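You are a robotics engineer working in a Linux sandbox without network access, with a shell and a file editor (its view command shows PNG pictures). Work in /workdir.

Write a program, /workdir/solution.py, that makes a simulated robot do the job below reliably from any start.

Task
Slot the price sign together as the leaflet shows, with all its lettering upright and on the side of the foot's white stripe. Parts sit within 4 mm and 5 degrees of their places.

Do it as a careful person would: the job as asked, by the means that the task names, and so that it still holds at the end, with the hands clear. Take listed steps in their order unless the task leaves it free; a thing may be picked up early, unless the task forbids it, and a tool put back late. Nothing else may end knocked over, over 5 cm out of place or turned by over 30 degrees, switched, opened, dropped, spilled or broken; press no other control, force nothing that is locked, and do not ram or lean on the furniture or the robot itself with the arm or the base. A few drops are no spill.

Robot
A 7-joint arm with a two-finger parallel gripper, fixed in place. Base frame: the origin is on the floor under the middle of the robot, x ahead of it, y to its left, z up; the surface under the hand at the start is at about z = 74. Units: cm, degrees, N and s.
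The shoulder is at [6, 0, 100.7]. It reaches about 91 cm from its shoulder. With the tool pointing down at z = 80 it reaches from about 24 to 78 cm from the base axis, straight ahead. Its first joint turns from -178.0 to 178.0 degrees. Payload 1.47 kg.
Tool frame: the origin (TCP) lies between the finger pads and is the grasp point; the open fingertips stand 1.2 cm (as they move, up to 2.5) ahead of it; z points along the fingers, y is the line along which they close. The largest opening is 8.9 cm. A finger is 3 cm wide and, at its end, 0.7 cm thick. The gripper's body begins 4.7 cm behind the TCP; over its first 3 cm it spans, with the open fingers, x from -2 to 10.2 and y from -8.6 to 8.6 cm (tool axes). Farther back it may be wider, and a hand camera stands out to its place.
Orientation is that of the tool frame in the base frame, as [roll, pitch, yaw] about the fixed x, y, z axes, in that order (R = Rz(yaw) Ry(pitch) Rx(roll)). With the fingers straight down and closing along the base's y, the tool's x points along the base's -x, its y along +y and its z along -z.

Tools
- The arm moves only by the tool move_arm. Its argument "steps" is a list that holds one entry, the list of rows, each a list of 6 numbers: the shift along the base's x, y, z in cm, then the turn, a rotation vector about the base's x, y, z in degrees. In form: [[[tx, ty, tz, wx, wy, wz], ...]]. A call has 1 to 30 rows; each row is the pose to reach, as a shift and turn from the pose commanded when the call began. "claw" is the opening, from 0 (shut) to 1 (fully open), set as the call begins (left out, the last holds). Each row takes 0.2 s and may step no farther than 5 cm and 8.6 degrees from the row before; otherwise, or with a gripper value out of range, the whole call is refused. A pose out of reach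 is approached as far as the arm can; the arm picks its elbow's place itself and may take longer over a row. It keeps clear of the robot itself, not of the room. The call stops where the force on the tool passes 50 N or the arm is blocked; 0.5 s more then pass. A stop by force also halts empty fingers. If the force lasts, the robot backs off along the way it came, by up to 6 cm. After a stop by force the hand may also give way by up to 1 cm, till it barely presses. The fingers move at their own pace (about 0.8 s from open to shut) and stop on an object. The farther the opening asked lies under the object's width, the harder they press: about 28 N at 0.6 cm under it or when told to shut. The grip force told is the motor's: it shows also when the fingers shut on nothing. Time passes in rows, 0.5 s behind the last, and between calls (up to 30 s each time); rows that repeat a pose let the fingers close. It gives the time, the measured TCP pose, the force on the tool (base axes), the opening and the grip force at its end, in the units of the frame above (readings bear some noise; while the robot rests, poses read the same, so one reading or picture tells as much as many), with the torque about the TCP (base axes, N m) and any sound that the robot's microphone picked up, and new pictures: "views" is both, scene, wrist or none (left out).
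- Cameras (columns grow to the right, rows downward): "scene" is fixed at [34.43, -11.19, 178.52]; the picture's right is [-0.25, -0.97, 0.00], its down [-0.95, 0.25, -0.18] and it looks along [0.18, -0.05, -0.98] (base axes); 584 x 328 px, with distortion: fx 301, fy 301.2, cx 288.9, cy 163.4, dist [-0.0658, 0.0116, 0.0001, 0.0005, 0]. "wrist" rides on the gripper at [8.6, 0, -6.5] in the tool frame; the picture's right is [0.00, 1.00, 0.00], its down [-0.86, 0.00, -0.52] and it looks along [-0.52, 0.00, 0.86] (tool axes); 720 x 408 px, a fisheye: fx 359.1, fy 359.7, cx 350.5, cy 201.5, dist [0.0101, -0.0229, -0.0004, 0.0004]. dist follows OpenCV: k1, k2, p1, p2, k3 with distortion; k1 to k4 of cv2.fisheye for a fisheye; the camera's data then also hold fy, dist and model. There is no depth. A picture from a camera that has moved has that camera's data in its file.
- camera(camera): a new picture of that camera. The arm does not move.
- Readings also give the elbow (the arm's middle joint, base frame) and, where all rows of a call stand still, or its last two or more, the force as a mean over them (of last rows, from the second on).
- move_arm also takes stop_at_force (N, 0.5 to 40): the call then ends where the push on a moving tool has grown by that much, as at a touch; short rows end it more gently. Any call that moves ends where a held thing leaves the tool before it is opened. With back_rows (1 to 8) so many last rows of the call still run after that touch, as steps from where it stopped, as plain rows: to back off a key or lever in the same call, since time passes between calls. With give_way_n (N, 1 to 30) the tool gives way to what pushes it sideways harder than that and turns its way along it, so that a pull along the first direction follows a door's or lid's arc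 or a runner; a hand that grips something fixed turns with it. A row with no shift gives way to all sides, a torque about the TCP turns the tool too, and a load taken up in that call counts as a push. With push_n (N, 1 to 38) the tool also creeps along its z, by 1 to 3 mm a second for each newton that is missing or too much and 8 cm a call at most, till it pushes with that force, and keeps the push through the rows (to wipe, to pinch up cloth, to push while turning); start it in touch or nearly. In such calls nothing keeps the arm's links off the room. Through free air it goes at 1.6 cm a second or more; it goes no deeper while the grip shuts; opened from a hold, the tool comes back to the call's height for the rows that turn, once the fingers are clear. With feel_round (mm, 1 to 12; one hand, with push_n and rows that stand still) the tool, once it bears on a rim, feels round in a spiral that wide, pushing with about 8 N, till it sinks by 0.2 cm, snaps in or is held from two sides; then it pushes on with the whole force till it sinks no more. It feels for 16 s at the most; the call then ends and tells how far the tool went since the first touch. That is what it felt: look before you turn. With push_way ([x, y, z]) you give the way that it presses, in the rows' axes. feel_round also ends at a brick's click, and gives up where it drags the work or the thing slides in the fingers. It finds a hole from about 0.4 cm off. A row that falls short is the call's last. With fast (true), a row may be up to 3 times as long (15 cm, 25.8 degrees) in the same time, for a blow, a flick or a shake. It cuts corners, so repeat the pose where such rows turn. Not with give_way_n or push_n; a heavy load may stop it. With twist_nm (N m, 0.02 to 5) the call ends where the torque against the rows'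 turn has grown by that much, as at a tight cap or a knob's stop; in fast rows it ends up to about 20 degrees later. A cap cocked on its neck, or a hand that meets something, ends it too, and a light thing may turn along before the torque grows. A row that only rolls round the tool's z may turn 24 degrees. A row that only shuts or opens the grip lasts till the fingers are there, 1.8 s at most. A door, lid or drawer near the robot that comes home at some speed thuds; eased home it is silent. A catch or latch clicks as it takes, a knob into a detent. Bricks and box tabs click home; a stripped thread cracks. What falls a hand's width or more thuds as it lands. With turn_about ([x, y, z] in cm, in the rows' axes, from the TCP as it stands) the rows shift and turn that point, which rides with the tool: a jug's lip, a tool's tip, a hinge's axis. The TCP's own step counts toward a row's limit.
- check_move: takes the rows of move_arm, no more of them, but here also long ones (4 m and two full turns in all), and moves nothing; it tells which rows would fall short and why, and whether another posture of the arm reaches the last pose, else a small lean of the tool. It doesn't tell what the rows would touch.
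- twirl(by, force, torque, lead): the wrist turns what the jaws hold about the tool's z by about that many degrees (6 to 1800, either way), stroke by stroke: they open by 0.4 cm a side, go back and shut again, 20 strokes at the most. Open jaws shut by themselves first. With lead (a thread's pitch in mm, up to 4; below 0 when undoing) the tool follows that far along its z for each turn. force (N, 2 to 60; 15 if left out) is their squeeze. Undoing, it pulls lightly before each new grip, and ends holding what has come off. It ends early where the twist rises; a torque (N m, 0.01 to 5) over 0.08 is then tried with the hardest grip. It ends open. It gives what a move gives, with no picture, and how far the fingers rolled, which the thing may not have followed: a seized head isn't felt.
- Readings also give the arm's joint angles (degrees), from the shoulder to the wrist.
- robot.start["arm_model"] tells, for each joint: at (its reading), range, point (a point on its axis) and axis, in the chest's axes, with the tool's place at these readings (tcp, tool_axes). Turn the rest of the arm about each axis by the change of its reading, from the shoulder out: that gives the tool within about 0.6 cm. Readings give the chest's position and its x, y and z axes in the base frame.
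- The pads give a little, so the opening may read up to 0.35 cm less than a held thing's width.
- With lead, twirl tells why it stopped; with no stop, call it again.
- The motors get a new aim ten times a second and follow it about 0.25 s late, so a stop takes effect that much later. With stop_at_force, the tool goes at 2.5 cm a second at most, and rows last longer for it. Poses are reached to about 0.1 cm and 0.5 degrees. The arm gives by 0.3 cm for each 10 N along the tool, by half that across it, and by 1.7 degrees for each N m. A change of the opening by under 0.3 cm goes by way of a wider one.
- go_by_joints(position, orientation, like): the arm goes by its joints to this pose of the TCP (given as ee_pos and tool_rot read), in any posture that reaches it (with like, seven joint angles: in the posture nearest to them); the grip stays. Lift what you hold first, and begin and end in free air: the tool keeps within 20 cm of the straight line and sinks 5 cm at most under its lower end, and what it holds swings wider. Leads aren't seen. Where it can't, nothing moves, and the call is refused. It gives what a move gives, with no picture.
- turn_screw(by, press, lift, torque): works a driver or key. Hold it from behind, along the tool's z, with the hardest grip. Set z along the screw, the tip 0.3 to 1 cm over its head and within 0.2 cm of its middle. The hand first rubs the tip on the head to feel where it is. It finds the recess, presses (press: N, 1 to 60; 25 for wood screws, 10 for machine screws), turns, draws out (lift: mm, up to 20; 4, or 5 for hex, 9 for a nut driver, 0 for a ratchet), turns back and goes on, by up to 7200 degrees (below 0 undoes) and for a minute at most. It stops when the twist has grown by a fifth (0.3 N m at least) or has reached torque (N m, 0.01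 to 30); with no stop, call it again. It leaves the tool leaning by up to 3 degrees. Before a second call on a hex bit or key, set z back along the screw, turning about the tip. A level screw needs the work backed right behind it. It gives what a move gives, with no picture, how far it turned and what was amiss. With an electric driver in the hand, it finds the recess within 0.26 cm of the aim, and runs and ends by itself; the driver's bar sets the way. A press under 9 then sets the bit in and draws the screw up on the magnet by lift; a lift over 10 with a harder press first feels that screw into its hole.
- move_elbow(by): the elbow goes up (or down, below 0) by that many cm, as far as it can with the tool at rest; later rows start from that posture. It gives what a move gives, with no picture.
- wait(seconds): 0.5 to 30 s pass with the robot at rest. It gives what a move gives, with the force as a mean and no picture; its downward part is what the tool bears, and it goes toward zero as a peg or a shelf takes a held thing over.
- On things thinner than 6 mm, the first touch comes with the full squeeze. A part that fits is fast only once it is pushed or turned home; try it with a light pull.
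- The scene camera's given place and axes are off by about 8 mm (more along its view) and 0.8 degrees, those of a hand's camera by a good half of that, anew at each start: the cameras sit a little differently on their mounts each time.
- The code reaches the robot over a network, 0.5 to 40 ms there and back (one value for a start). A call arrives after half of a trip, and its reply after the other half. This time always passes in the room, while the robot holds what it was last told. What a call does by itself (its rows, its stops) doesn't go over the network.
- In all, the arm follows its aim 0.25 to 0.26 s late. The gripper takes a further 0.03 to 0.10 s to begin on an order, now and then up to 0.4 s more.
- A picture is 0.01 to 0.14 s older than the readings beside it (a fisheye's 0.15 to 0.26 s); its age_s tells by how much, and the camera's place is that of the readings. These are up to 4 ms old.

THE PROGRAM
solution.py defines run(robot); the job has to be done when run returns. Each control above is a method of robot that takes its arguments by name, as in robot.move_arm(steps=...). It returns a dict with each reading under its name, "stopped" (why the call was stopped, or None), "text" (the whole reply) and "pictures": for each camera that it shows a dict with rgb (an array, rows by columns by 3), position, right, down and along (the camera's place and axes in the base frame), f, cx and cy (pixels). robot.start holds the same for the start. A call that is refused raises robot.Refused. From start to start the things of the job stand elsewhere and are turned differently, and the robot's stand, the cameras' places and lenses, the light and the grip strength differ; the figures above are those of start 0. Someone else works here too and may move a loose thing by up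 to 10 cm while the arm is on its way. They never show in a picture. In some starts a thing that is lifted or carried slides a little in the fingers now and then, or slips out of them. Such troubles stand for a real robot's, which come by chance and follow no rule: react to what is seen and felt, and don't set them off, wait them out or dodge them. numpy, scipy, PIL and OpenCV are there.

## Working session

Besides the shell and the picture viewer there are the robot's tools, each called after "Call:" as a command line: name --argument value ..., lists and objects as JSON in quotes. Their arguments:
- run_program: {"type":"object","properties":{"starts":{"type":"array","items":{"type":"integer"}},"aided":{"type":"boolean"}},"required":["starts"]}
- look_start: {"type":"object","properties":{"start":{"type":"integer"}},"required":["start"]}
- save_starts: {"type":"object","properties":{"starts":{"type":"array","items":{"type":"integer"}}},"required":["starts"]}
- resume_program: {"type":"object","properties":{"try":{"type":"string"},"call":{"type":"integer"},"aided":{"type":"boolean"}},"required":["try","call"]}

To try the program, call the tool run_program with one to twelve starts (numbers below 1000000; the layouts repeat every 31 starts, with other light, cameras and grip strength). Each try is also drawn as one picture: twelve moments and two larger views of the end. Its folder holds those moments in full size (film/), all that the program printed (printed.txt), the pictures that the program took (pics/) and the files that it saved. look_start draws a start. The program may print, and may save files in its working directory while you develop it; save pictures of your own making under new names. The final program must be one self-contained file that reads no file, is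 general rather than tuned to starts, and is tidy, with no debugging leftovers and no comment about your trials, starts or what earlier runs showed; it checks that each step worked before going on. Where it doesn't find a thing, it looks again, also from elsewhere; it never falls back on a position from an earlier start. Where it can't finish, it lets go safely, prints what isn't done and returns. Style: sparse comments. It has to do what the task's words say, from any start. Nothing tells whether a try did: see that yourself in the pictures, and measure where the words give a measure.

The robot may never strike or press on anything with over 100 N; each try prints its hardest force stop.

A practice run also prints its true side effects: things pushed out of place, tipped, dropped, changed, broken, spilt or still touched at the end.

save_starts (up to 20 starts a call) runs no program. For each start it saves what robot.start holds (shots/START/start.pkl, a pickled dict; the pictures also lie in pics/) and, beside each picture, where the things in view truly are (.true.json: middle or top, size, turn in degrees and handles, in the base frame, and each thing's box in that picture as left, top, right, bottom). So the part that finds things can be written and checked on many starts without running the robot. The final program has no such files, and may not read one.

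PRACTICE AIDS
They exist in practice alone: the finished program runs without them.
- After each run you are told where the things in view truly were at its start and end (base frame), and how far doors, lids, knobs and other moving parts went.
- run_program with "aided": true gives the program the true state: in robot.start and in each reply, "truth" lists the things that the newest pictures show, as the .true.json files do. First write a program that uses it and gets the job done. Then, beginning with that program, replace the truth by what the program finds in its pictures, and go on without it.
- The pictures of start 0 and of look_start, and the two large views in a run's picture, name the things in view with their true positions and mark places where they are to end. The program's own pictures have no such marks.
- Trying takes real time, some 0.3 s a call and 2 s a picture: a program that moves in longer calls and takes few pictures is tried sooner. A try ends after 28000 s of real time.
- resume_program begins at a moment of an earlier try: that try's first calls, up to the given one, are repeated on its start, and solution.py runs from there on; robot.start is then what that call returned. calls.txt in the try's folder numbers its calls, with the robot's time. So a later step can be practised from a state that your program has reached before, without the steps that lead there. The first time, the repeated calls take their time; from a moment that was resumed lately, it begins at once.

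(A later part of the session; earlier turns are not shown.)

```bash
cd /workdir; cat src/e_scene.py src/f_plan.py
```

```text
LETTERED = ("name", "price", "header")


class Part:
    """A loose part has a pose; one that sits in the sign also has a place, its pose on the foot."""

    def __init__(self, name, shape, kind, pose=None):
        self.name, self.shape, self.kind = name, shape, kind
        self.pose, self.last_pose, self.place = pose, None, None
        self.lettering, self.facing_known = None, False

    @property
    def boxes(self):
        return [] if self.pose is None else [(self.pose, half) for half in self.shape.boxes[:2]]


class Scene:
    def __init__(self, camera):
        self.camera = camera
        self.foot, self.header = Part("foot", FOOT, "foot"), Part("header", HEADER, "header")
        self.uprights = [Part("upright", UPRIGHT, "upright") for _ in MORTISES]
        self.slats = [Part(f"{colour} {kind} slat", Shape(colour, half, 0.2), kind)
                      for colour in ROWS for kind, half in SLAT_HALVES.items()]
        self.rests = {kind: Part(f"{kind} slat rest", shape, "rest") for kind, shape in RESTS.items()}
        self.parts = [self.foot, *self.slats, *self.rests.values(), self.header, *self.uprights]
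        self.free = None

    @property
    def seated(self):
        return [part for part in self.parts if part.place is not None]

    @property
    def known(self):
        return [part for part in self.parts if part.pose is not None]

    def boxes(self, *without):
        return [box for part in self.parts if part not in without for box in part.boxes]

    def put(self, part, pose):
        part.pose, part.last_pose = pose, part.last_pose if pose is None else pose
        if part is self.foot:
            for other in self.seated:
                other.pose = None if pose is None else pose @ other.place

    def fit(self, part, views, reach, pose=None, screens=()):
        """Fit a loose part, or the foot with all that sits on it, near the given or the known pose."""
        riders = self.seated if part is self.foot else []
        pieces = [(part.shape, ALONE)] + [(rider.shape, rider.place) for rider in riders]
        boxes = self.boxes(part, *riders) + list(screens)
        return Fit(pieces, part.pose if pose is None else pose, views, ON_TABLE, reach, boxes)

    def confirm(self, part, views, screens=()):
        for reach in (0.4, 1.2):
            fit = self.fit(part, views, reach, screens=screens)
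            if fit.good:
                self.put(part, fit.pose)
                return True
        return False

    def glimpses(self, part, pose, views, reach):
        """The edges of a part in each view that shows it, however badly the views agree."""
        freedom = (2, 2, 2 if reach > 0.5 else 0.05, 0, 0, 3)
        fits = [Fit([(part.shape, ALONE)], pose, [view], freedom, reach, self.boxes(part)) for view in views]
        return [fit.found[0] for fit in fits if fit.good]

    def calibrate(self, views, reaches):
        for reach in reaches:
            sightings = [(part, self.glimpses(part, part.pose, views, reach)) for part in self.known
                         if part.kind != "rest"]
            calibrate(self.camera, [(part, edges) for part, edges in sightings if edges])

    def get_bearings(self, views):
        """Learn the camera's colour cast from the table and its mount from the foot."""
        points = grid(np.arange(36.0, 78), np.arange(-55.0, 12), [TABLE])
        tones = np.vstack([view.sample(view.tones(), view.project(points[view.sees(points)])) for view in views])
        self.camera.cast = np.median(tones[tones[:, 0] < np.percentile(tones[:, 0], 60)], 0)

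        def support(pose):
            return sum(edges["weight"].sum() for edges in self.glimpses(self.foot, pose, views, 1.5))

        self.foot.pose = max((fit.pose for fit in self.candidates(self.foot, views)), key=support, default=None)
        self.calibrate(views, (1.5, 1.0, 0.6))
        self.foot.pose = None

    def chart_table(self, views):
        """Mark the table that is free of other things, and where these begin at its back."""
        chart = footprint_map(views, "table", [self.camera.table], [(pose, half + 0.5) for pose, half in self.boxes()])
        taken = cv2.medianBlur(np.uint8(chart < 0.25), 3)
        blank_out(chart, self.boxes(), 2.5, 1.0)
        self.free = cv2.erode(np.uint8(chart > 0.5) & 1 - taken, np.ones((5, 5), np.uint8)) > 0
        solid = cv2.morphologyEx(taken, cv2.MORPH_OPEN, np.ones((5, 5), np.uint8)) & (AREA_X > 72)[:, None]
        front = np.where(solid, AREA_X[:, None], 86.5).min(0).clip(73, 86.5)
        self.camera.back = cv2.erode(front[None], np.ones((1, 11), np.uint8))[0] - 0.5

    def update(self, views, parts, screens=()):
        """Confirm these parts, and search for those that may be taken to rest in the usual way. Returns the lost."""
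        lost = [part for part in parts if part.pose is None or not self.confirm(part, views, screens)]
        for part in lost:
            self.put(part, None)
        for part in lost + lost:
            if part.pose is None and (part.last_pose is None or part.kind in ("foot", "rest")):
                self.find(part, views)
        return [part for part in lost if part.pose is None]

    def candidates(self, part, views):
        table, others = self.camera.table, self.boxes(part)
        if part.kind == "rest":
            for slat, slot in itertools.product(self.slats, (-1, 0, 1)):
                if part is self.rests[slat.kind] and slat.pose is not None and slat.place is None:
                    pose = slat.pose @ shift(y=slot * SLOT_PITCH)
                    yield self.fit(part, views, 0.3, placed(pose, [*pose[:2, 3], table + part.shape.half[2]]))
        elif part.kind == "foot" and self.seated:
            for found, way in itertools.product(search(views, FOOT, ALONE, table, others), (ALONE, ABOUT)):
                yield self.fit(part, views, 1.2, found.pose @ way)
        else:
            attitude = turn("x", 90) if part.kind == "upright" else ALONE
            yield from search(views, part.shape, attitude, table + (SLOT_FLOOR if part.kind in BAYS else 0), others)
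            for slat, slot in itertools.product(self.slats, (-2, -1, 1, 2)):
                if slat.kind == part.kind and slat.pose is not None and slat.place is None:
                    yield self.fit(part, views, 0.3, slat.pose @ shift(y=slot * SLOT_PITCH))

    def find(self, part, views):
        fit = max(self.candidates(part, views), key=lambda fit: fit.merit, default=None)
        if fit is None or not fit.good:
            return
        pose = fit.pose
        if part is self.foot and not self.seated:
            pose = min((pose, pose @ ABOUT), key=lambda way: self.hole_tone(way, views))
        self.put(part, pose)
        part.facing_known = part.kind not in LETTERED

    def hole_tone(self, foot, views):
        """Brightness where the middle mortise would be, against the wood beside it."""
        points = apply(foot, grid([MORTISES[0]], (0, -2, 2), [FOOT.half[2]]))
        tones = [view.sample(view.tones(), view.project(points))[:, 2] for view in views if view.sees(points).all()]
        return np.mean([tone[0] - tone[1:].mean() for tone in tones] or [0])

    def find_any_way(self, part, views, point):
        """Search near the point for a part that may lie or lean in any way."""
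        shape, boxes, random = part.shape, self.boxes(part), np.random.default_rng(0)
        traces, fits = Traces(views, shape.colour, self.known, self.free), []
        for _ in range(3):
            guess = traces.guess(shape, point, random) @ shape.lengthwise
            for roll in (0, 45, 90, 135) if shape.colour == "wood" else (0,):
                pose = guess @ turn("z", roll) @ inv(shape.lengthwise)
                for reach in (1.0, 0.5):
                    fit = Fit([(shape, ALONE)], pose, views, ANY_WAY, reach, boxes)
                    pose = fit.pose
                fits += [fit] * bool(fit.good)
            if any(fit.match > 0.8 for fit in fits):
                break
        if fits:
            fit = max(fits, key=lambda fit: fit.match)
            axis = fit.pose[:3, abs(fit.pose[2, :3]).argmax()]
            flat = spin(np.degrees(np.cross(axis, [0, 0, np.sign(axis[2])]))) @ fit.pose
            flat = placed(flat, [*fit.pose[:2, 3], self.camera.table + (abs(flat[2, :3]) * shape.boxes).sum(1).max()])
            lying = self.fit(part, views, 0.4, flat)
            note('any way', part.name, fit.pose[:3, 3], fit.pose[2, :3], f'{fit.match:.2f} lying {lying.match:.2f}', len(fits))
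            near = apart(flat, fit.pose)[0] < 0.35 and apart(flat, fit.pose)[1] < 8
            self.put(part, lying.pose if near and lying.match > fit.match - 0.07 else fit.pose)
            part.facing_known = part.kind not in LETTERED

    def read_facings(self, views):
        """Tell front from back by the lettering, and up from down by how that looked when it was first read."""
        for part in self.known:
            if part.facing_known:
                continue
            faces = [[see_face(view, part.shape, part.pose @ way, self.boxes(part)) for view in views] for way in (ALONE, ABOUT)]
            front, back = [max((face.contrast for face in side if face), default=0) for side in faces]
            if max(front, back) < 0.33 or abs(front - back) < 0.15:
                continue
            pose = part.pose @ (ALONE if front > back else ABOUT)
            patch = max(filter(None, faces[int(front < back)]), key=lambda face: face.sharpness).patch
            if part.lettering is None:
                part.lettering = patch
            else:
                note('read', part.name, resemblance(patch, part.lettering), resemblance(patch[::-1, ::-1], part.lettering))
                if resemblance(patch[::-1, ::-1], part.lettering) > resemblance(patch, part.lettering) + 0.06 * pose[2, 2]:
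                    pose = pose @ DOWN
            self.put(part, pose)
            part.facing_known = True

    def misfit(self, part, views):
        """How many tolerances the part is from its place in the sign; inf if it isn't seen near there."""
        base = shift(z=-part.shape.half[2])
        freedom = (0.2, 0.03, 2, 0.5, 3, 0.3) if part.kind in BAYS else (0.03, 0.03, 2, 3, 3, 1)
        for reach in (0.3, 1.0):
            fit = Fit([(part.shape, inv(base))], part.pose @ base, views, freedom, reach, self.boxes(part), self.foot.pose)
            note('inspect', part.name, fit.change, f'{fit.seen:.0f} {fit.match:.2f} {fit.tint:.2f}')
            if fit.good:
                distance, angle = apart(fit.pose @ inv(base), part.pose)
                return max(distance / 0.4, angle / 5)
        return np.inf


Grip = namedtuple("Grip", "pose width cost seats")
Plan = namedtuple("Plan", "cost grip rock opening joints")


class Goal(namedtuple("Goal", "place foot depth", defaults=(None, 0.0))):
    """A place on the foot, with the depth of its socket, or else a pose on the table."""

    @property
    def pose(self):
        return self.foot.pose @ self.place if self.foot else self.place


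def hand_at(heading, lean, x, z):
    return turn("z", heading) @ shift(x, 0, z) @ turn("y", lean) @ DOWN


def grips(part):
    """Poses of the tool in the part's frame; with some of them the part can't go into the sign."""
    size = 2 * part.shape.half
    if part.kind == "header":
        for heading, lean, x in itertools.product((0, 180), (0, 15, 30), (0, -4, 4)):
            yield Grip(hand_at(heading, lean, x, 1.8), size[1], lean / 20 + abs(x), x == 0)
    if part.kind in BAYS:
        for heading, lean in itertools.product((0, 180), (0, 12)):
            yield Grip(hand_at(heading, lean, 0, 3.1), size[1], lean / 8, True)
    if part.kind == "price":
        for heading, lean in itertools.product((90, 270), (0, 20, 35)):
            yield Grip(hand_at(heading, lean, 0, 1.9), size[0], lean / 40, False)
    # A slanted hand can turn a part from lying to standing on its end, and back.
    for end, roll, lean in itertools.product((ALONE, DOWN), (0, 90, 180, 270), (45, 55, 35)):
        frame = part.shape.lengthwise @ end @ turn("z", roll)
        depth, width, _ = size @ abs(frame[:3, :3])
        corner = finger_reach(width) * np.cos(np.radians(lean)) + 1.5 * np.sin(np.radians(lean))
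        for shallow, aside in ((0, 0), (0, 1.5), (0, 3.3), (0.9, 0)) if depth > 2 else ((0, 0), (0, 1.5)):
            seats = part.kind == "upright" and not shallow
            pose = frame @ hand_at(0, lean - 90, min(depth - 0.2, 2.6) - shallow - depth / 2 - corner, 0.7 + aside)
            yield Grip(pose, width, 0.6 * (lean != 45) + 0.7 * aside + 2 * (not seats) + 2 * shallow, seats)


def rockings(part, pose, grip, boxes):
    """For more reach, the closing fingers can swivel a lying upright or tip a standing part a little."""
    yield ALONE, 0
    if part.kind == "upright" and grip.seats and (pose @ grip.pose)[2, 2] < -0.5:
        for angle in (-18, -10, 10, 18):
            rock = shift(z=grip.pose[2, 3]) @ spin(pose[2, :3] * angle) @ shift(z=-grip.pose[2, 3])
            if gap_to(apply(pose @ rock, part.shape.corners), 0, boxes) > 0.5:
                yield rock, abs(angle) / 10
    elif part.kind != "upright" and grip.seats and pose[2, 2] > 0.99:
        for angle in (-9, -5, 5, 9):
            yield shift(z=-1.8) @ turn("x", angle) @ shift(z=1.8), abs(angle) / 5


def seat_goals(part, foot, place):
    top = FOOT.half[2] + 2 * UPRIGHT.half[2] + TENON
    depth = top - place[2, 3] + part.shape.half[2] if part.kind in BAYS else TENON
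    return [Goal(place @ way, foot, depth) for way in (LOOKALIKES if part.kind == "upright" else [ALONE])]


def stop_short(part, goal, tool):
    """How far above its seat a slat has to be let go, because the hand doesn't fit between the uprights."""
    if not goal.foot or part.kind not in BAYS:
        return 0.0
    tenon_tops = goal.pose[2, 3] - part.shape.half[2] + goal.depth
    return max(0.0, tenon_tops - 6.0 + 5 * norm(tool[:2, 2]) - tool[2, 3])


class Planner:
    def __init__(self, arm, scene):
        self.arm, self.scene = arm, scene

    def awkwardness(self, tool, lift, opening, boxes):
        """Cost of having the hand at this pose and this much above it; inf if it can't be there."""
        slack = min(self.arm.slack(tool), self.arm.slack(shift(z=lift) @ tool))
        if tool[2, 2] > -0.5 or slack < 0.3:
            return np.inf
        points, radii = hand_points(opening)
        points = apply(tool, points)
        lowest = (points[:, 2] - radii).min() - self.scene.camera.table
        if lowest < 0.1 or self.arm.depth_at_back(points, radii) > 0:
            return np.inf
        gap = gap_to(points, radii, boxes)
        return np.inf if gap < 0.1 else 2 * max(0, 1.2 - gap) + max(0, 1.8 - slack) + max(0, slack - 38) / 3

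    def goal_cost(self, part, goal, hand, width):
        tool = goal.pose @ hand
        short = stop_short(part, goal, tool)
        boxes = [] if goal.foot and part.kind in BAYS else self.scene.boxes(part)
        return self.awkwardness(shift(z=short) @ tool, goal.depth + 0.6 - short, width + 1.4, boxes)

    def choose_goal(self, part, goals, hand, width):
        """The easiest of these goals with this hold: (cost, goal, joints above it)."""
        best = np.inf, None, None
        rough = sorted(((self.goal_cost(part, goal, hand, width), goal) for goal in goals), key=lambda g: g[0])
        for cost, goal in rough[:6]:
            if cost < best[0]:
                joints, strain = self.arm.posture(shift(z=goal.depth + 0.6) @ goal.pose @ hand, self.scene.boxes(part))
                best = min(best, (cost + strain, goal, joints), key=lambda option: option[0])
        return best

    def rough_plans(self, part, pose, goals):
        boxes, plans = self.scene.boxes(part), []
        for grip in grips(part):
            picks = [(self.awkwardness(pose @ rock @ grip.pose, 1.5, grip.width + gape, boxes) + cost + 1.2 * (gape < 2),
                      rock, min(8.8, grip.width + gape))
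                     for rock, cost in rockings(part, pose, grip, boxes) for gape in ((2.4, 1.3) if not cost else (2.6,))]
            cost, rock, opening = min(picks, key=lambda pick: pick[0])
            if cost < np.inf:
                cost += min([self.goal_cost(part, goal, grip.pose, grip.width)
                             for goal in goals if grip.seats or not goal.foot], default=np.inf)
            if cost < np.inf:
                plans.append(Plan(cost + grip.cost, grip, rock, opening, None))
        return sorted(plans, key=lambda plan: plan.cost)

    def plan(self, part, goals):
        """The easiest way to take the part so that it can be brought to one of these goals, or None."""
        best, boxes = None, self.scene.boxes(part)
        for plan in self.rough_plans(part, part.pose, goals)[:8]:
            if best and plan.cost > best.cost:
                break
            tool = part.pose @ plan.rock @ plan.grip.pose
            joints, strain = self.arm.posture(tool, boxes)
            points, radii = hand_points(plan.opening)
            on_the_way = min(gap_to(apply(pose, points), radii, boxes) for pose in self.arm.ladder(tool))
            cost = plan.cost + strain + self.choose_goal(part, goals, plan.grip.pose, plan.grip.width)[0]
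            if on_the_way > 0 and cost < (best.cost if best else np.inf):
                best = plan._replace(cost=cost, joints=joints)
        return best

    def spots(self, part, near, on_end=False, keep_clear=()):
        """Free places on the table where the part can be set down, the handiest first."""
        table, boxes, found = self.scene.camera.table, self.scene.boxes(part) + list(keep_clear), []
        if part.kind == "upright":
            attitudes = [turn("y", 90) @ turn("z", roll) for roll in (0, 90, 180, 270)]
        else:
            attitudes = [turn("y", 90), turn("y", -90)] if on_end else [ALONE]
        length = abs(attitudes[0][0, :3]) @ part.shape.boxes[-1]
        for x, y, yaw in grid(np.arange(38.0, 66, 4), np.arange(-44.0, 20, 4), np.arange(0, 360, 30)):
            line = apply(shift(x, y, table + 1) @ turn("z", yaw), grid(np.linspace(-length, length, 9), [0], [0]))
            gap = gap_to(line, 1.5, boxes) if self.on_free_table(line) else 0
            if gap > 3:
                found.append((max(0, 8 - gap) + norm([x, y] - near[:2, 3]) / 15 + abs(np.hypot(x, y) - 52) / 10, x, y, yaw))
        for (_, x, y, yaw), attitude in itertools.product(sorted(found)[:240], attitudes):
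            yield Goal(shift(x, y, table + abs(attitude[2, :3]) @ part.shape.half) @ turn("z", yaw) @ attitude)

    def can_bring(self, part, pose, goals):
        return any(plan.cost < 9 for plan in self.rough_plans(part, pose, goals))

    def staging(self, part, goals):
        """Spots where the part can be set down on its way to the goals: as it is to stand, else on its end."""
        onward = first(48, (spot for spot in self.spots(part, part.pose) if self.can_bring(part, spot.pose, goals)))
        spots = first(16, (spot for spot in onward if self.can_bring(part, part.pose, [spot])))
        if spots or part.kind == "upright":
            return spots
        return first(16, (spot for spot in self.spots(part, part.pose, on_end=True)
                          if self.can_bring(part, part.pose, [spot]) and self.can_bring(part, spot.pose, onward[:12])))

    def on_free_table(self, points):
        """Whether the first look round showed bare table, or only the sign's own parts, at these points."""
        cells = np.round((points[:, :2] - [AREA_X[0], AREA_Y[0]]) / CELL).astype(int)
        inside = ((cells >= 0) & (cells < self.scene.free.shape)).all()
        return inside and self.scene.free[cells[:, 0], cells[:, 1]].all()

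    def viewpoint(self, point, azimuths, slant, distance):
        """The easiest pose from which the camera looks at the point, heading along one of these azimuths."""
        best, options = (np.inf, None, None), []
        for azimuth, roll in itertools.product(azimuths, range(0, 360, 45)):
            eye = shift(*point) @ turn("z", azimuth) @ turn("y", 180 - slant) @ turn("z", roll)
            for extra in range(0, 21, 2):
                tool = eye @ shift(z=-distance - extra) @ inv(EYE)
                if self.arm.headroom(tool) > 0:
                    break
            if self.arm.slack(tool) > 2 and tool[2, 2] < -0.3 and self.arm.depth_at_back(*self.arm.outline(tool)) < 0:
                options.append((extra / 10 + 0.4 * abs(np.sin(np.radians(roll))) + apart(tool, self.arm.tool)[1] / 150, tool))
        for cost, tool in sorted(options, key=lambda option: option[0])[:10]:
            if cost < best[0]:
                joints, strain = self.arm.posture(tool, self.scene.boxes())
                best = min(best, (cost + strain, tool, joints), key=lambda option: option[0])
        return best[1:]
```

```bash
cd /workdir; cat src/g_job.py
```

```text
WIDE = 8.9
TOURS = (
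    (((60, 14, 118), 0, 31), ((58, -34, 118), 0, 31), ((55, -36, 106), -90, 0), ((50, 10, 106), 70, 0)),
    (((44, 20, 112), 30, 35), ((64, -10, 112), 0, 31), ((42, -40, 112), -40, 35), ((40, -8, 114), -70, 20)),
    (((56, 0, 124), -90, 31), ((52, -46, 114), -20, 25), ((52, 28, 114), 40, 25)),
)
PATIENCE = 7


class Job:
    def __init__(self, robot):
        self.camera = Camera()
        self.arm, self.scene = Arm(robot, self.camera), Scene(self.camera)
        self.planner = Planner(self.arm, self.scene)
        self.held = self.hold = self.seen_hold = self.width = None
        self.faults = []
        slats = [([slat], shift(BAYS[slat.kind], 0, FOOT.half[2] + (2 * (i // 2) + 1) * slat.shape.half[2]))
                 for i, slat in enumerate(self.scene.slats)]
        self.steps = [(self.scene.uprights, shift(x, 0, FOOT.half[2] + UPRIGHT.half[2])) for x in MORTISES]
        self.steps += slats + [([self.scene.header], shift(z=FOOT.half[2] + 2 * UPRIGHT.half[2] + HEADER.half[2]))]

    @property
    def steps_left(self):
        return [(parts, place) for parts, place in self.steps if not any(part.place is place for part in parts)]

    # Looking

    @property
    def screens(self):
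        return [(self.arm.tool @ self.hold, half) for half in self.held.shape.boxes[:2]] if self.held else []

    def look_from(self, position, heading, lean):
        tool = turn("z", heading + 180) @ turn("y", lean) @ DOWN
        tool = self.arm.within_reach(placed(tool, position - tool[:3, :3] @ EYE[:3, 3]), 3)
        if self.scene.free is not None:
            tool = self.arm.within_reach(shift(z=max(0.0, 0.5 - self.arm.headroom(tool))) @ tool, 3)
        joints = self.arm.posture(tool)[0]
        return [] if joints is None else [self.arm.travel(tool, joints, WIDE, look=True)]

    def look_at(self, point, azimuths, slant, distance):
        tool, joints = self.planner.viewpoint(point, azimuths, slant, distance)
        return [] if tool is None else [self.arm.travel(tool, joints, None if self.held else WIDE, look=True)]

    def look_round(self, point):
        return [view for side, slant in ((90, 32), (0, 32), (-90, 32), (180, 20))
                for view in self.look_at(point, heading_of(point) + side + np.array([0, -25, 25]), slant, 28)]

    def survey(self):
        """Look round till every part is found."""
        scene = self.scene
        for tour in TOURS:
            views = [view for stop in tour for view in self.look_from(*stop)]
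            if scene.free is None:
                scene.get_bearings(views)
            lost = scene.update(views, [part for part in scene.parts if part.place is None])
            if scene.free is None and scene.foot.pose is not None:
                above = [min(scene.foot.pose[0, 3], 66), scene.foot.pose[1, 3], self.camera.table + 21]
                scene.calibrate(views + self.look_from(above, 70, 31) + self.look_from(above, -70, 31), (0.6, 0.3))
                lost = scene.update(views, lost)
                scene.chart_table(views)
            scene.read_facings(views)
            for part in lost:
                if scene.free is not None and part.kind not in ("foot", "rest"):
                    if part.last_pose is not None or tour is TOURS[-1]:
                        self.track_down(part, views)
            note('survey', [(p.name[:8], None if p.pose is None else (p.pose[:3, 3], round(heading_of(p.pose[:2, 0])))) for p in scene.parts])
            note('mount', self.camera.mount[:3, 3], turn_between(ALONE, self.camera.mount), self.camera.table)
            if all(part.pose is not None or part.kind == "rest" for part in lost):
                return
        if scene.foot.pose is None:
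            raise Trouble("the foot is not to be found")

    def track_down(self, part, views):
        """Look closely wherever these views show the lost part's colour."""
        scene = self.scene
        for point in Traces(views, part.shape.colour, scene.known, scene.free).places(part):
            note('trace of', part.name, point)
            close = self.look_round(point)
            if len(close) > 1:
                scene.find_any_way(part, close, point)
            if part.pose is not None:
                return scene.read_facings(close)

    def read_facing(self, part):
        for aside, way in itertools.product((0, 35), (0, 180)):
            if part.facing_known or abs(part.pose[2, 1]) > 0.7:
                return
            front = heading_of(part.pose[:2, 1] * np.sign(part.pose[:2, 1] @ part.pose[:2, 3]))
            views = self.look_at(part.pose[:3, 3], [front + way + aside, front + way - aside - 15], 38, 26)
            if views and not self.scene.confirm(part, views):
                raise Trouble(f"the {part.name} is no longer where it was")
            self.scene.read_facings(views)

    def see_held(self, view, hold):
        """Fit the held part, which may have slid out between the pads."""
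        best, boxes = None, self.scene.boxes()
        for reach, out in ((0, 0), (0.5, 0.3), (0.5, 1.0), (0.5, 1.7)):
            fit = Fit([(self.held.shape, ALONE)], view.tool @ shift(z=out) @ hold, [view],
                      (0.3, 0.15, 0.5, 0.3, 0.2, 0.3), reach, boxes, view.tool)
            best = fit if best is None or fit.match > best.match + 0.1 else best
            if best.match > 0.8:
                break
        note('held', self.held.name, (inv(view.tool) @ best.pose - hold)[:3, 3], f'{best.seen:.0f} {best.match:.2f} {best.tint:.2f}')
        return placed(hold, apply(inv(view.tool), best.pose[:3, 3])) if best.good else hold

    def check_hold(self, view):
        """Follow the held part if it has slid in the fingers."""
        if abs(self.arm.opening - self.width) > 0.35:
            raise Trouble(f"the {self.held.name} has slipped")
        slid = (self.see_held(view, self.seen_hold) - self.seen_hold)[:3, 3]
        slid *= abs(slid) > ([0.1, np.inf, 0.1] if self.held.kind == "upright" else [0.35, np.inf, 0.2])
        if slid.any(): note('SLID', slid)
        self.hold, self.seen_hold = shift(*slid) @ self.hold, shift(*slid) @ self.seen_hold
        self.arm.load = apply(self.hold, self.held.shape.corners)

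    def find_sign(self):
        foot, before = self.scene.foot, self.scene.foot.pose
        views = self.look_at(before[:3, 3], range(0, 360, 45), 15, 40)
        if not views or self.scene.update(views, [foot], self.screens):
            self.scene.put(foot, before)
            raise Trouble("the foot is no longer where it was")

    # Taking and putting

    def approach(self, part, goals):
        """Plan a grip and check the part from above it, again if the part has moved. None if there is no grip."""
        arm = self.arm
        for _ in range(3):
            plan, planned = self.planner.plan(part, goals), part.pose
            if plan is None:
                break
            note('plan', part.name, round(plan.cost, 2), plan.grip.pose[:3, 2], plan.grip.pose[:3, 3], turn_between(ALONE, plan.rock), plan.opening, plan.joints)
            tool = part.pose @ plan.rock @ plan.grip.pose
            back, up = (0, 8) if tool[2, 2] > -0.85 else (7, 19) if part.kind == "header" else (0, 6.5)
            lookout = arm.within_reach(shift(*tool[:2, 0] * back, up) @ tool, min(2.0, arm.slack(tool)))
            if not self.scene.confirm(part, [arm.travel(lookout, plan.joints, plan.opening, look=True)]):
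                raise Trouble(f"the {part.name} is no longer where it was")
            distance, angle = apart(planned, part.pose)
            note('hover', part.pose[:3, 3] - planned[:3, 3], angle)
            if distance < 0.5 and angle < 3:
                break
        return plan

    def take(self, part, goals):
        """Pick the part up with a hold that suits one of the goals; False if there is no such hold."""
        arm = self.arm
        for _ in range(2):
            plan = self.approach(part, goals)
            if plan is None:
                return False
            pose = part.pose @ plan.rock
            tool, up = pose @ plan.grip.pose, pose[:3, :3] @ part.pose[2, :3]
            above = arm.within_reach(shift(*4 * up) @ tool, 0.3)
            arm.settle(above)
            if arm.feel(arm.aim @ inv(above) @ tool, 4) and apart(arm.tool, tool)[0] > 0.25:
                arm.move(above)
                raise Trouble(f"the fingers met something on the way to the {part.name}")
            view = arm.grip(0, look=True)
            excess = arm.opening - plan.grip.width
            if abs(excess) < (0.1 if part.kind == "upright" else 0.15 + 0.03 * plan.grip.width):
                self.held, self.width, part.pose = part, arm.opening, None
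                self.hold = self.squared(inv(arm.tool) @ pose)
                self.seen_hold = self.see_held(view, self.hold)
                arm.load = apply(self.hold, part.shape.corners)
                self.set_ceiling()
                arm.slide(1.5 * up, pace=1)
                return True
            arm.grip(plan.opening)
            arm.move(above)
            if part.kind != "upright" or abs(excess) > 0.3:
                break
            # Only its width tells which of an upright's faces is up.
            part.pose = part.pose @ turn("z", 90)
        raise Trouble(f"the fingers did not get the {part.name} squarely")

    @staticmethod
    def squared(hold):
        """The hold as the closed pads force it: centred between them and flat against them."""
        axis = hold[:3, abs(hold[1, :3]).argmax()]
        hold = spin(np.degrees(np.cross(axis, [0, np.sign(axis[1]), 0]))) @ hold
        return shift(y=-hold[1, 3]) @ hold

    def set_ceiling(self):
        tops = [apply(part.pose, part.shape.corners)[:, 2].max() for part in self.scene.known]
        self.arm.ceiling = max([TABLE + CLUTTER] + [top + 2.5 for top in tops])

    def lookout(self, goal, joints):
        """A pose beside the socket's mouth from which the held part doesn't hide the sign."""
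        arm = self.arm
        tool = arm.within_reach(shift(z=goal.depth + 3) @ goal.pose @ inv(self.hold), 0.5)
        ways = [-tool[:2, 2]] if self.held.kind == "upright" else [goal.pose[:2, 1], -goal.pose[:2, 1]]
        for way in sorted(ways, key=lambda way: way @ tool[:2, 3]) if goal.foot else ():
            path = [shift(*way / norm(way) * step) @ tool for step in (3, 5.5, 8)]
            if (arm.slack(path[-1]) > 0.5 and arm.follow(joints, path + arm.ladder(path[-1])) is not None
                    and arm.depth_at_back(*arm.outline(path[-1])) < 0
                    and all(gap_to(*arm.outline(pose), self.scene.boxes()) > 0.8 for pose in path)):
                return path[-1]
        return tool

    def sight(self, goals, again):
        """Go to the easiest of the goals and check the hold and the sign from beside it."""
        arm, scene = self.arm, self.scene
        for attempt in range(2):
            _, goal, joints = self.planner.choose_goal(self.held, goals, inv(self.hold), self.width)
            if goal is None:
                raise Trouble(f"the {self.held.name} can't be brought to its place")
            lookout = self.lookout(goal, joints)
            if again and not attempt and apart(arm.tool, lookout)[0] < 15 and apart(arm.tool, lookout)[1] < 30:
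                view = arm.move(placed(lookout, [*arm.aim[:2, 3], lookout[2, 3]]), lookout, look=True)
            else:
                view = arm.travel(lookout, joints, look=True)
            self.check_hold(view)
            if not goal.foot:
                break
            fit = scene.fit(scene.foot, [view], 0.3, screens=self.screens)
            note('sign', fit.change, f'{fit.seen:.0f} {fit.match:.2f} {fit.tint:.2f}')
            if fit.good and (again or attempt or apart(scene.foot.pose, fit.pose)[0] > 0.25):
                scene.put(scene.foot, fit.pose)
            if fit.good or attempt:
                break
            self.find_sign()
        return goal

    def put(self, goals):
        """Carry the held part to the easiest of the goals, lower it in and let go."""
        step = 0.22 if self.held.kind in BAYS else 0.4
        for attempt, (x, y) in enumerate([(0, 0), (0, 0), (0, 1), (0, -1), (1, 0), (-1, 0)]):
            goal = self.sight(goals, attempt > 0)
            if self.lower(goal._replace(place=shift(x * step, y * step) @ goal.place)):
                return self.let_go(goal.pose)
        raise Trouble(f"the {self.held.name} would not go in")

    def lower(self, goal):
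        """Feel the held part down into its socket; False, and raised again, if it stays on the rim or misses."""
        arm, seat = self.arm, goal.pose @ inv(self.hold)
        above, short = shift(z=goal.depth + 0.6) @ seat, stop_short(self.held, goal, seat)
        caught = goal.depth - TENON - 1 if goal.foot and self.held.kind in BAYS else 1.2
        arm.settle(above)
        weight, height, halts = arm.force[2], goal.depth + 0.6, []
        while height > -1 and len(halts) < 6 and not (len(halts) > 2 and halts[-3] - halts[-1] < 0.04):
            if goal.depth and height > goal.depth + 0.2:
                arm.slide((0, 0, -1.3), guard=3.5, pace=0.25)
            elif height > short + 1.2:
                arm.slide((0, 0, short + 0.7 - height), guard=4)
            else:
                arm.slide((0, 0, (short or -1.2) - height), guard=5 if goal.foot else 2.5, pace=0.3, rest=2 * bool(short))
            height = arm.tool[2, 3] - seat[2, 3]
            note('lower', arm.tool[:3, 3] - seat[:3, 3], arm.force, bool(arm.stopped))
            if height < short + 0.25 and (arm.stopped or short):
                return True
            if arm.stopped:
                halts.append(height)
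                arm.slide((0, 0, -0.3), rest=3)
                note('  push', arm.force)
                arm.slide((*np.clip(arm.force[:2] * 0.05, -0.15, 0.15), 0.15), rest=1)
        if -1 < height < caught:
            return True
        arm.slide((0, 0, 0.9), pace=0.5, rest=4)
        if arm.force[2] < weight - 2:
            note('WEDGED', arm.force)
            arm.slide((0, 0, -0.9), pace=0.3)
            return True
        arm.slide((0, 0, above[2, 3] + 1 - arm.aim[2, 3]))
        return False

    def let_go(self, pose):
        arm, part = self.arm, self.held
        arm.grip(min(8.8, self.width + (1.2 if part.kind in BAYS else 2)))
        self.held, arm.load = None, np.zeros((0, 3))
        self.scene.put(part, pose)
        self.set_ceiling()
        arm.slide((0, 0, 4))

    def set_aside(self, part, spots):
        if not self.take(part, spots):
            raise Trouble(f"the {part.name} is out of reach")
        self.put(spots)

    def free_hand(self):
        """Set down whatever is still in the hand."""
        arm, part = self.arm, self.held
        if not part:
            return
        arm.grip(0)
        if arm.opening < 0.3:
            self.held, arm.load = None, np.zeros((0, 3))
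            return
        self.width, hand = arm.opening, inv(self.hold)
        spots = itertools.chain(self.planner.spots(part, arm.tool), self.planner.spots(part, arm.tool, on_end=True))
        spots = first(16, (spot for spot in spots if self.planner.goal_cost(part, spot, hand, self.width) < 3))
        goal = self.sight(spots + [Goal(part.last_pose)], False)
        arm.move(shift(z=-1.5) @ goal.pose @ inv(self.hold), guard=3, pace=0.4)
        self.let_go(placed(goal.pose, apply(arm.tool, self.hold[:3, 3])))

    # The foot

    def sign_cost(self, pose):
        """How awkward the steps that are left would be with the foot at this pose."""
        worst, foot = 0, Part("foot", FOOT, "foot", pose)
        for (part, *_), place in self.steps_left[::-1]:
            worst = max(worst, min(grip.cost + self.planner.goal_cost(part, goal, grip.pose, grip.width)
                                   for grip in grips(part) if grip.seats and grip.cost < 2
                                   for goal in seat_goals(part, foot, place)))
            if worst == np.inf:
                break
        return worst

    def hook(self, foot, side):
        """The tool with a finger corner at the mouth of each of the two close mortises."""
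        return foot @ shift(BAYS["price"], 0, FOOT.half[2]) @ hand_at(side, 45, 0, 0) @ shift(1.5, 0, -finger_reach(6.7))

    def foot_moves(self, boxes):
        """Poses to which the foot can be drawn with nothing in its way, the nearest first."""
        foot = self.scene.foot.pose
        toward = heading_of(self.arm.shoulder - foot[:3, 3])
        rim = FOOT.edges[FOOT.edges[:, 0, 2] == FOOT.half[2], 0][::2] * [1, 1, 0]
        least = min(1.2, gap_to(apply(foot, rim), 0, boxes) - 0.3)
        moves = grid(np.arange(2.0, 24, 1.5), (0, -25, 25, -50, 50, -85, 85, 180), (0, -12, 12, -25, 25))
        for distance, way, yaw in sorted(moves, key=lambda move: move[0] + abs(move[2]) / 5):
            step = (turn("z", toward + way) @ shift(distance))[:3, 3]
            path = [shift(*step * k) @ foot @ turn("z", yaw * k) for k in (0.25, 0.5, 0.75, 1)]
            if (self.arm.slack(path[-1] @ shift(7.75, 0, 24) @ DOWN) > -3
                    and self.planner.on_free_table(apply(path[-1], rim * 0.8))
                    and all(gap_to(apply(pose, rim), least, boxes) > 0 for pose in path)):
                yield path[-1]

    def better_foot_pose(self, boxes):
        for pose in self.foot_moves(boxes):
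            way = pose[:3, 3] - self.scene.foot.pose[:3, 3]
            if self.sign_cost(shift(*-1.5 * way / norm(way)) @ pose) < 0.2 and self.sign_cost(pose) < 0.2:
                return pose
        return None

    def draw_foot(self, target):
        scene, arm, foot = self.scene, self.arm, self.scene.foot
        note('drag to', target[:3, 3], heading_of(target[:2, 0]))
        before, boxes = foot.pose, scene.boxes(foot)
        side = min((90, -90), key=lambda side: sum(
            self.planner.awkwardness(self.hook(pose, side), 2, 6.7, boxes) + arm.posture(self.hook(pose, side))[1]
            for pose in (before, target)))
        view = arm.travel(arm.within_reach(shift(z=12) @ self.hook(before, side), 1), opening=6.7, look=True)
        if not scene.confirm(foot, [view]) or apart(before, foot.pose)[0] > 1:
            raise Trouble("the foot is no longer where it was")
        above = shift(z=0.8) @ self.hook(foot.pose, side)
        arm.settle(above)
        arm.slide((0, 0, -2.2), guard=3, pace=0.4)
        if arm.stopped and arm.tool[2, 3] < above[2, 3] - 1.3:
            arm.grip(5.7)
            grasp = arm.aim
            arm.move(target @ inv(foot.pose) @ arm.aim, guard=20, pace=0.6)
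            scene.put(foot, arm.tool @ inv(grasp) @ foot.pose)
            arm.grip(6.7)
        arm.slide((0, 0, 3))
        self.find_sign()

    def make_foot_handy(self):
        """Draw the empty foot to where the arm can reach every place on it."""
        scene = self.scene
        for _ in range(4):
            if scene.seated or self.sign_cost(scene.foot.pose) < 0.6:
                return
            target = self.better_foot_pose(scene.boxes(scene.foot))
            if target is not None:
                self.draw_foot(target)
                continue
            target = self.better_foot_pose(scene.boxes(scene.foot, scene.header))
            if target is None:
                return
            spots = self.planner.spots(scene.header, scene.header.pose, keep_clear=[(target, FOOT.half + 2)])
            self.set_aside(scene.header, first(40, spots))

    # The steps

    def fetch(self, parts, place):
        """End with one of these parts in the hand, held so that it can go to its place."""
        scene, planner = self.scene, self.planner
        goals = seat_goals(parts[0], scene.foot, place)

        def effort(part):
            plan = planner.plan(part, goals)
            return (plan.cost if plan else 99) + gap_to(part.pose[None, :3, 3], 0, scene.foot.boxes) / 10

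        for _ in range(5):
            loose = [part for part in parts if part.place is None and part.pose is not None]
            if not loose:
                raise Trouble(f"the {parts[0].name} is not to be found")
            part = min(loose, key=effort) if loose[1:] else loose[0]
            self.read_facing(part)
            if part.facing_known and self.take(part, goals):
                return goals
            self.set_aside(part, planner.staging(part, goals))
        raise Trouble(f"the {parts[0].name} can't be taken the right way round")

    def inspect(self, parts):
        """Look at the sign and return those of these parts that don't clearly sit in their places."""
        scene, foot = self.scene, self.scene.foot
        for slant, asides in ((40, (0, -25, 25)), (28, (-45, 45))):
            azimuths = heading_of(foot.pose[:2, 1]) + grid((0, 180), asides).sum(1)
            views = self.look_at(apply(foot.pose, np.array([0, 0, 8.0])), azimuths, slant, 32)
            if scene.confirm(foot, views):
                note('foot', foot.pose[:3, 3], round(heading_of(foot.pose[:2, 0]), 1))
                parts = [part for part in parts if scene.misfit(part, views) > 0.8]
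            if not parts:
                break
        return parts

    def press(self, part):
        """Press the part, or what sits on it, down with shut fingers."""
        arm, foot = self.arm, self.scene.foot.pose
        place = placed(foot, part.pose[:3, 3]) @ shift(z=part.shape.boxes[-1][2] + finger_reach(0) - 0.5)
        tool = min((place @ hand_at(heading, 0, 0, 0) for heading in (0, 180)), key=lambda tool: arm.posture(tool)[1])
        above = placed(tool, [*tool[:2, 3], arm.ceiling + finger_reach(0)])
        if arm.slack(above) > 0.3:
            arm.travel(above, opening=0)
            arm.move(tool, guard=8, pace=0.4)
            arm.move(above)

    def mend(self, part):
        """Look closely at a doubtful part and press it home. One that is well out of place counts as loose again."""
        scene = self.scene
        for pressed in (False, True):
            views = self.look_round(part.pose[:3, 3])
            if not scene.confirm(scene.foot, views):
                raise Trouble("the foot is no longer where it was")
            misfit = scene.misfit(part, views)
            note('MEND', part.name, misfit)
            if misfit < 1:
                return
            if pressed or misfit == np.inf:
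                break
            self.press(part)
        if misfit > 2.5:
            part.place = part.pose = None
            raise Trouble(f"the {part.name} is not in its place")
        self.faults.append(part)

    def install(self, parts, place):
        self.make_foot_handy()
        goals = self.fetch(parts, place)
        part = self.held
        self.put(goals)
        part.place = place
        self.scene.put(self.scene.foot, self.scene.foot.pose)
        self.unchecked = [p for p in self.scene.seated if p is part or p.kind == "upright" or not self.steps_left]

    def check(self):
        self.faults = [part for part in self.faults if part not in self.unchecked]
        for part in self.inspect([part for part in self.unchecked if part.place is not None]):
            self.mend(part)
        self.unchecked = []

    def run(self):
        setbacks, unsure, self.unchecked = {}, True, []
        while self.steps_left or self.unchecked:
            try:
                if unsure:
                    self.free_hand()
                    self.survey()
                    unsure = False
                if self.unchecked:
                    self.check()
                else:
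                    self.install(*self.steps_left[0])
            except (Trouble, self.arm.robot.Refused) as trouble:
                print("Trouble:", trouble, [r['clock'] for _, _, r in self.arm.robot.log if 'clock' in r][-1])
                unsure, step = True, len(self.steps_left)
                setbacks[step] = setbacks.get(step, 0) + 1
                if setbacks[step] > PATIENCE:
                    return self.give_up(trouble)
        for part in self.faults:
            print(f"Not done: the {part.name} may not sit fully home.")
        print("done")

    def give_up(self, trouble):
        for action in (self.free_hand, self.free_hand, self.arm.rise):
            with contextlib.suppress(Trouble, self.arm.robot.Refused):
                action()
        missing = [parts[0].name for parts, _ in self.steps_left]
        print(f"Not done: {trouble}. Missing from the sign: {', '.join(missing) or 'nothing, but it is unchecked'}.")


def run(robot):
    Job(robot).run()
```

```bash
cd /workdir; ls dev; cat dev/lib.py dev/a1.py dev/s1.py dev/h2.py dev/mv.py dev/show.py
```

```text
a1.py
base.py
c1.py
c2.py
e1.py
e2.py
e3.py
e4.py
f1.py
f2.py
h1.py
h2.py
h3.py
h4.py
h5.py
h6.py
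hs.py
l1.py
lib.py
m1.py
mont.py
mv.py
p1.py
p2.py
p3.py
r1.py
r2.py
rec.py
rp.py
s1.py
show.py
st.py
t1.py
t2.py
t3.py
t4.py
t5.py
t6.py
truth.py
vis0.py
x1.npy
z.py
import glob,pickle,sys,os
exec(''.join(open(f).read() for f in sorted(glob.glob('/workdir/src/[a-y]*.py'))))
np.set_printoptions(precision=2,suppress=True,linewidth=170)
def oldviews(d,cam):
    out=[]
    for s in pickle.load(open(d+'/shots.pkl','rb')):
        T=shift(*s['p']); T[:3,:3]=s['R']; out.append(View(cam,s['pic'],T,s['w']))
    return out
def yawof(T): return np.degrees(np.arctan2(T[1,0],T[0,0]))
def draw(v,fits,scale=1):
    im=cv2.resize(np.clip(v.rgb,0,255).astype('u1')[...,::-1],None,fx=scale,fy=scale,interpolation=cv2.INTER_CUBIC).copy()
    for fit in fits:
        for f in fit.found:
            if f['view'] is not v: continue
            m,_,P=misses(f,fit.pose)
            for u,mm,w in zip(v.project(P),m,f['weight']):
                cv2.circle(im,tuple(int(k) for k in np.round((u+.5)*scale-.5)),0 if scale<2 else 1,(0,255,0) if abs(mm)<1 and w>0 else (255,0,255),-1)
    return im
from mont import mont
def loadlog(d):
    log=pickle.load(open(d+'/log.pkl','rb'))
    for _,_,r in log:
        if isinstance(r,dict):
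            for p in (r.get('pictures') or {}).values():
                if isinstance(p['rgb'],bytes): p['rgb']=cv2.imdecode(np.frombuffer(p['rgb'],'u1'),1)
    return log
def toolof(r):
    T=shift(*r['ee_pos']); T[:3,:3]=Rotation.from_euler('xyz',r['tool_rot'],degrees=True).as_matrix(); return T
def logviews(d,cam,start=False):
    out=[]
    for n,(name,kw,r) in enumerate(loadlog(d)):
        if isinstance(r,dict) and 'wrist' in (r.get('pictures') or {}) and 'ee_pos' in r and (start or n):
            v=View(cam,r['pictures']['wrist'],toolof(r),r['gripper_width']); v.n=n; out.append(v)
    return out
def note(*a): print(*a)
def calib(run):
    """camera + scene after the first survey, cached"""
    f=f'../runs/{run}/calib.pkl'
    cam=Camera(); V=logviews('../runs/'+run,cam); sc=Scene(cam)
    if os.path.exists(f):
        d=pickle.load(open(f,'rb')); cam.__dict__.update(d[0])
        for p,(pose,k) in zip(sc.parts,d[1]): p.pose,p.facing_known=pose,k
        sc.free=d[2]
    else:
        v=V[:4]; sc.get_bearings(v); lost=sc.update(v,list(sc.parts)); sc.calibrate(V[:6],(0.6,0.3)); sc.update(v,lost); sc.chart_table(v); sc.read_facings(v)
        pickle.dump((cam.__dict__,[(p.pose,p.facing_known) for p in sc.parts],sc.free),open(f,'wb'))
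    return cam,sc,{v.n:v for v in V}
from lib import *
# drift between believed aim and measured pose, per call
run=sys.argv[1]; L=pickle.load(open('../runs/'+run+'/log.pkl','rb')); aim=toolof(L[0][2])
for n,(name,kw,r) in enumerate(L[1:int(sys.argv[3])],1):
    if not isinstance(r,dict) or 'ee_pos' not in r: continue
    T=toolof(r)
    if name=='go_by_joints':
        aim=shift(*kw['position']); aim[:3,:3]=Rotation.from_euler('xyz',kw['orientation'],degrees=True).as_matrix()
    else:
        row=np.array(kw['steps'][0][-1]); aim=placed(spin(row[3:])@aim,aim[:3,3]+row[:3])
    if n>=int(sys.argv[2]): print(n,name[:4],len(kw.get('steps',[[]])[0]),T[:3,3]-aim[:3,3],turn_between(aim,T),(r['stopped'] or '')[:30])
    if r['stopped']: aim=T
from lib import *
# truth of seated parts in the foot's frame, at each picture where it changed
d=sys.argv[1]; L=loadlog('../runs/'+d); foot=None; last={}
for n,(name,kw,r) in enumerate(L):
    if not(isinstance(r,dict) and r.get('truth') and r.get('pictures')): continue
    for t in r['truth']:
        if t['name']=='sign foot':
            f=shift(*t['centre'])@turn('z',t['yaw'])
            if foot is None or apart(f,foot)[0]>0.15 or apart(f,foot)[1]>0.5: print(n,'foot',t['centre'],t['yaw'])
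            foot=f
    if foot is None: continue
    for t in r['truth']:
        p=apply(inv(foot),np.array(t['centre']))
        if t['name']!='sign foot' and abs(p[0])<15 and abs(p[1])<2 and p[2]<19 and ('slat' in t['name'] or 'upright' in t['name'] or 'header' in t['name']):
            k=t['name']+(str(int(round(p[0]/4))) if 'upright' in t['name'] else '')
            if k not in last or norm(last[k][0]-p)>0.15 or last[k][1]!=t['tilt']:
                print(n,r['clock'],k,p,'tilt',t['tilt'],'yaw',t['yaw']); last[k]=(p,t['tilt'])
from lib import *
# per grip episode: true in-hand centre changes
for d in sys.argv[1:]:
    L=pickle.load(open('../runs/'+d+'/log.pkl','rb'))
    print('==',d); cur=None; k=0
    for n,(name,kw,r) in enumerate(L):
        if not(isinstance(r,dict) and 'ee_pos' in r): continue
        held=r['finger_force']>15 and r['gripper_width']>0.5
        if not held:
            if cur: print('  ',cur['txt'],'DROP@%d'%n if r['gripper_width']<0.5 else '')
            cur=None; continue
        if not(r.get('truth') and 'wrist' in (r.get('pictures') or {})): continue
        T=toolof(r); tr=r['truth']
        t=min(tr,key=lambda t:norm(np.array(t['centre'])-T[:3,3]))
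        p=apply(inv(T),np.array(t['centre']))
        if norm(p)>6.5: continue
        if cur is None:
            k+=1; cur=dict(p=p,txt='%2d %-16s #%d t=%.0f %s'%(k,t['name'],n,r['clock'],p))
        elif norm(p-cur['p'])>0.17:
            cur['txt']+=' | #%d %s'%(n,p-cur['p']); cur['p']=p
    if cur: print('  ',cur['txt'],'(end)')
from lib import *
# things that truly moved on the table while not held
for d in sys.argv[1:]:
    L=pickle.load(open('../runs/'+d+'/log.pkl','rb')); known=[]; 
    for n,(name,kw,r) in enumerate(L):
        if not(isinstance(r,dict) and r.get('truth') and r.get('pictures') and 'ee_pos' in r): continue
        T=toolof(r)
        for t in r['truth']:
            c=np.array(t['centre'])
            if c[2]>77.5 or (norm(c-T[:3,3])<5 and r['finger_force']>15): continue
            same=[k for k in known if k['name']==t['name']]
            if 'upright' in t['name']:
                if len(same)<3 and all(norm(k['c']-c)>1 for k in same): known.append(dict(name=t['name'],c=c,n=n,yaw=t['yaw'])); continue
            elif not same: known.append(dict(name=t['name'],c=c,n=n,yaw=t['yaw'])); continue
            k=min(same,key=lambda k:norm(k['c']-c))
            if norm(k['c']-c)>0.8: print(d,'#%d..%d'%(k['n'],n),r['clock'],t['name'],k['c'],'->',c,k['yaw'],t['yaw'],t['tilt'])
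            k.update(c=c,n=n,yaw=t['yaw'])
from lib import *
d=sys.argv[1]; L=loadlog('../runs/'+d); ims=[]
for n in map(int,sys.argv[2].split(',')):
    im=L[n][2]['pictures']['wrist']['rgb'][...,::-1].copy(); cv2.putText(im,str(n),(5,25),0,.8,(0,255,255),2); ims.append(im)
mont(ims,2,'../v/a.png',float(sys.argv[3]) if len(sys.argv)>3 else 1)
```

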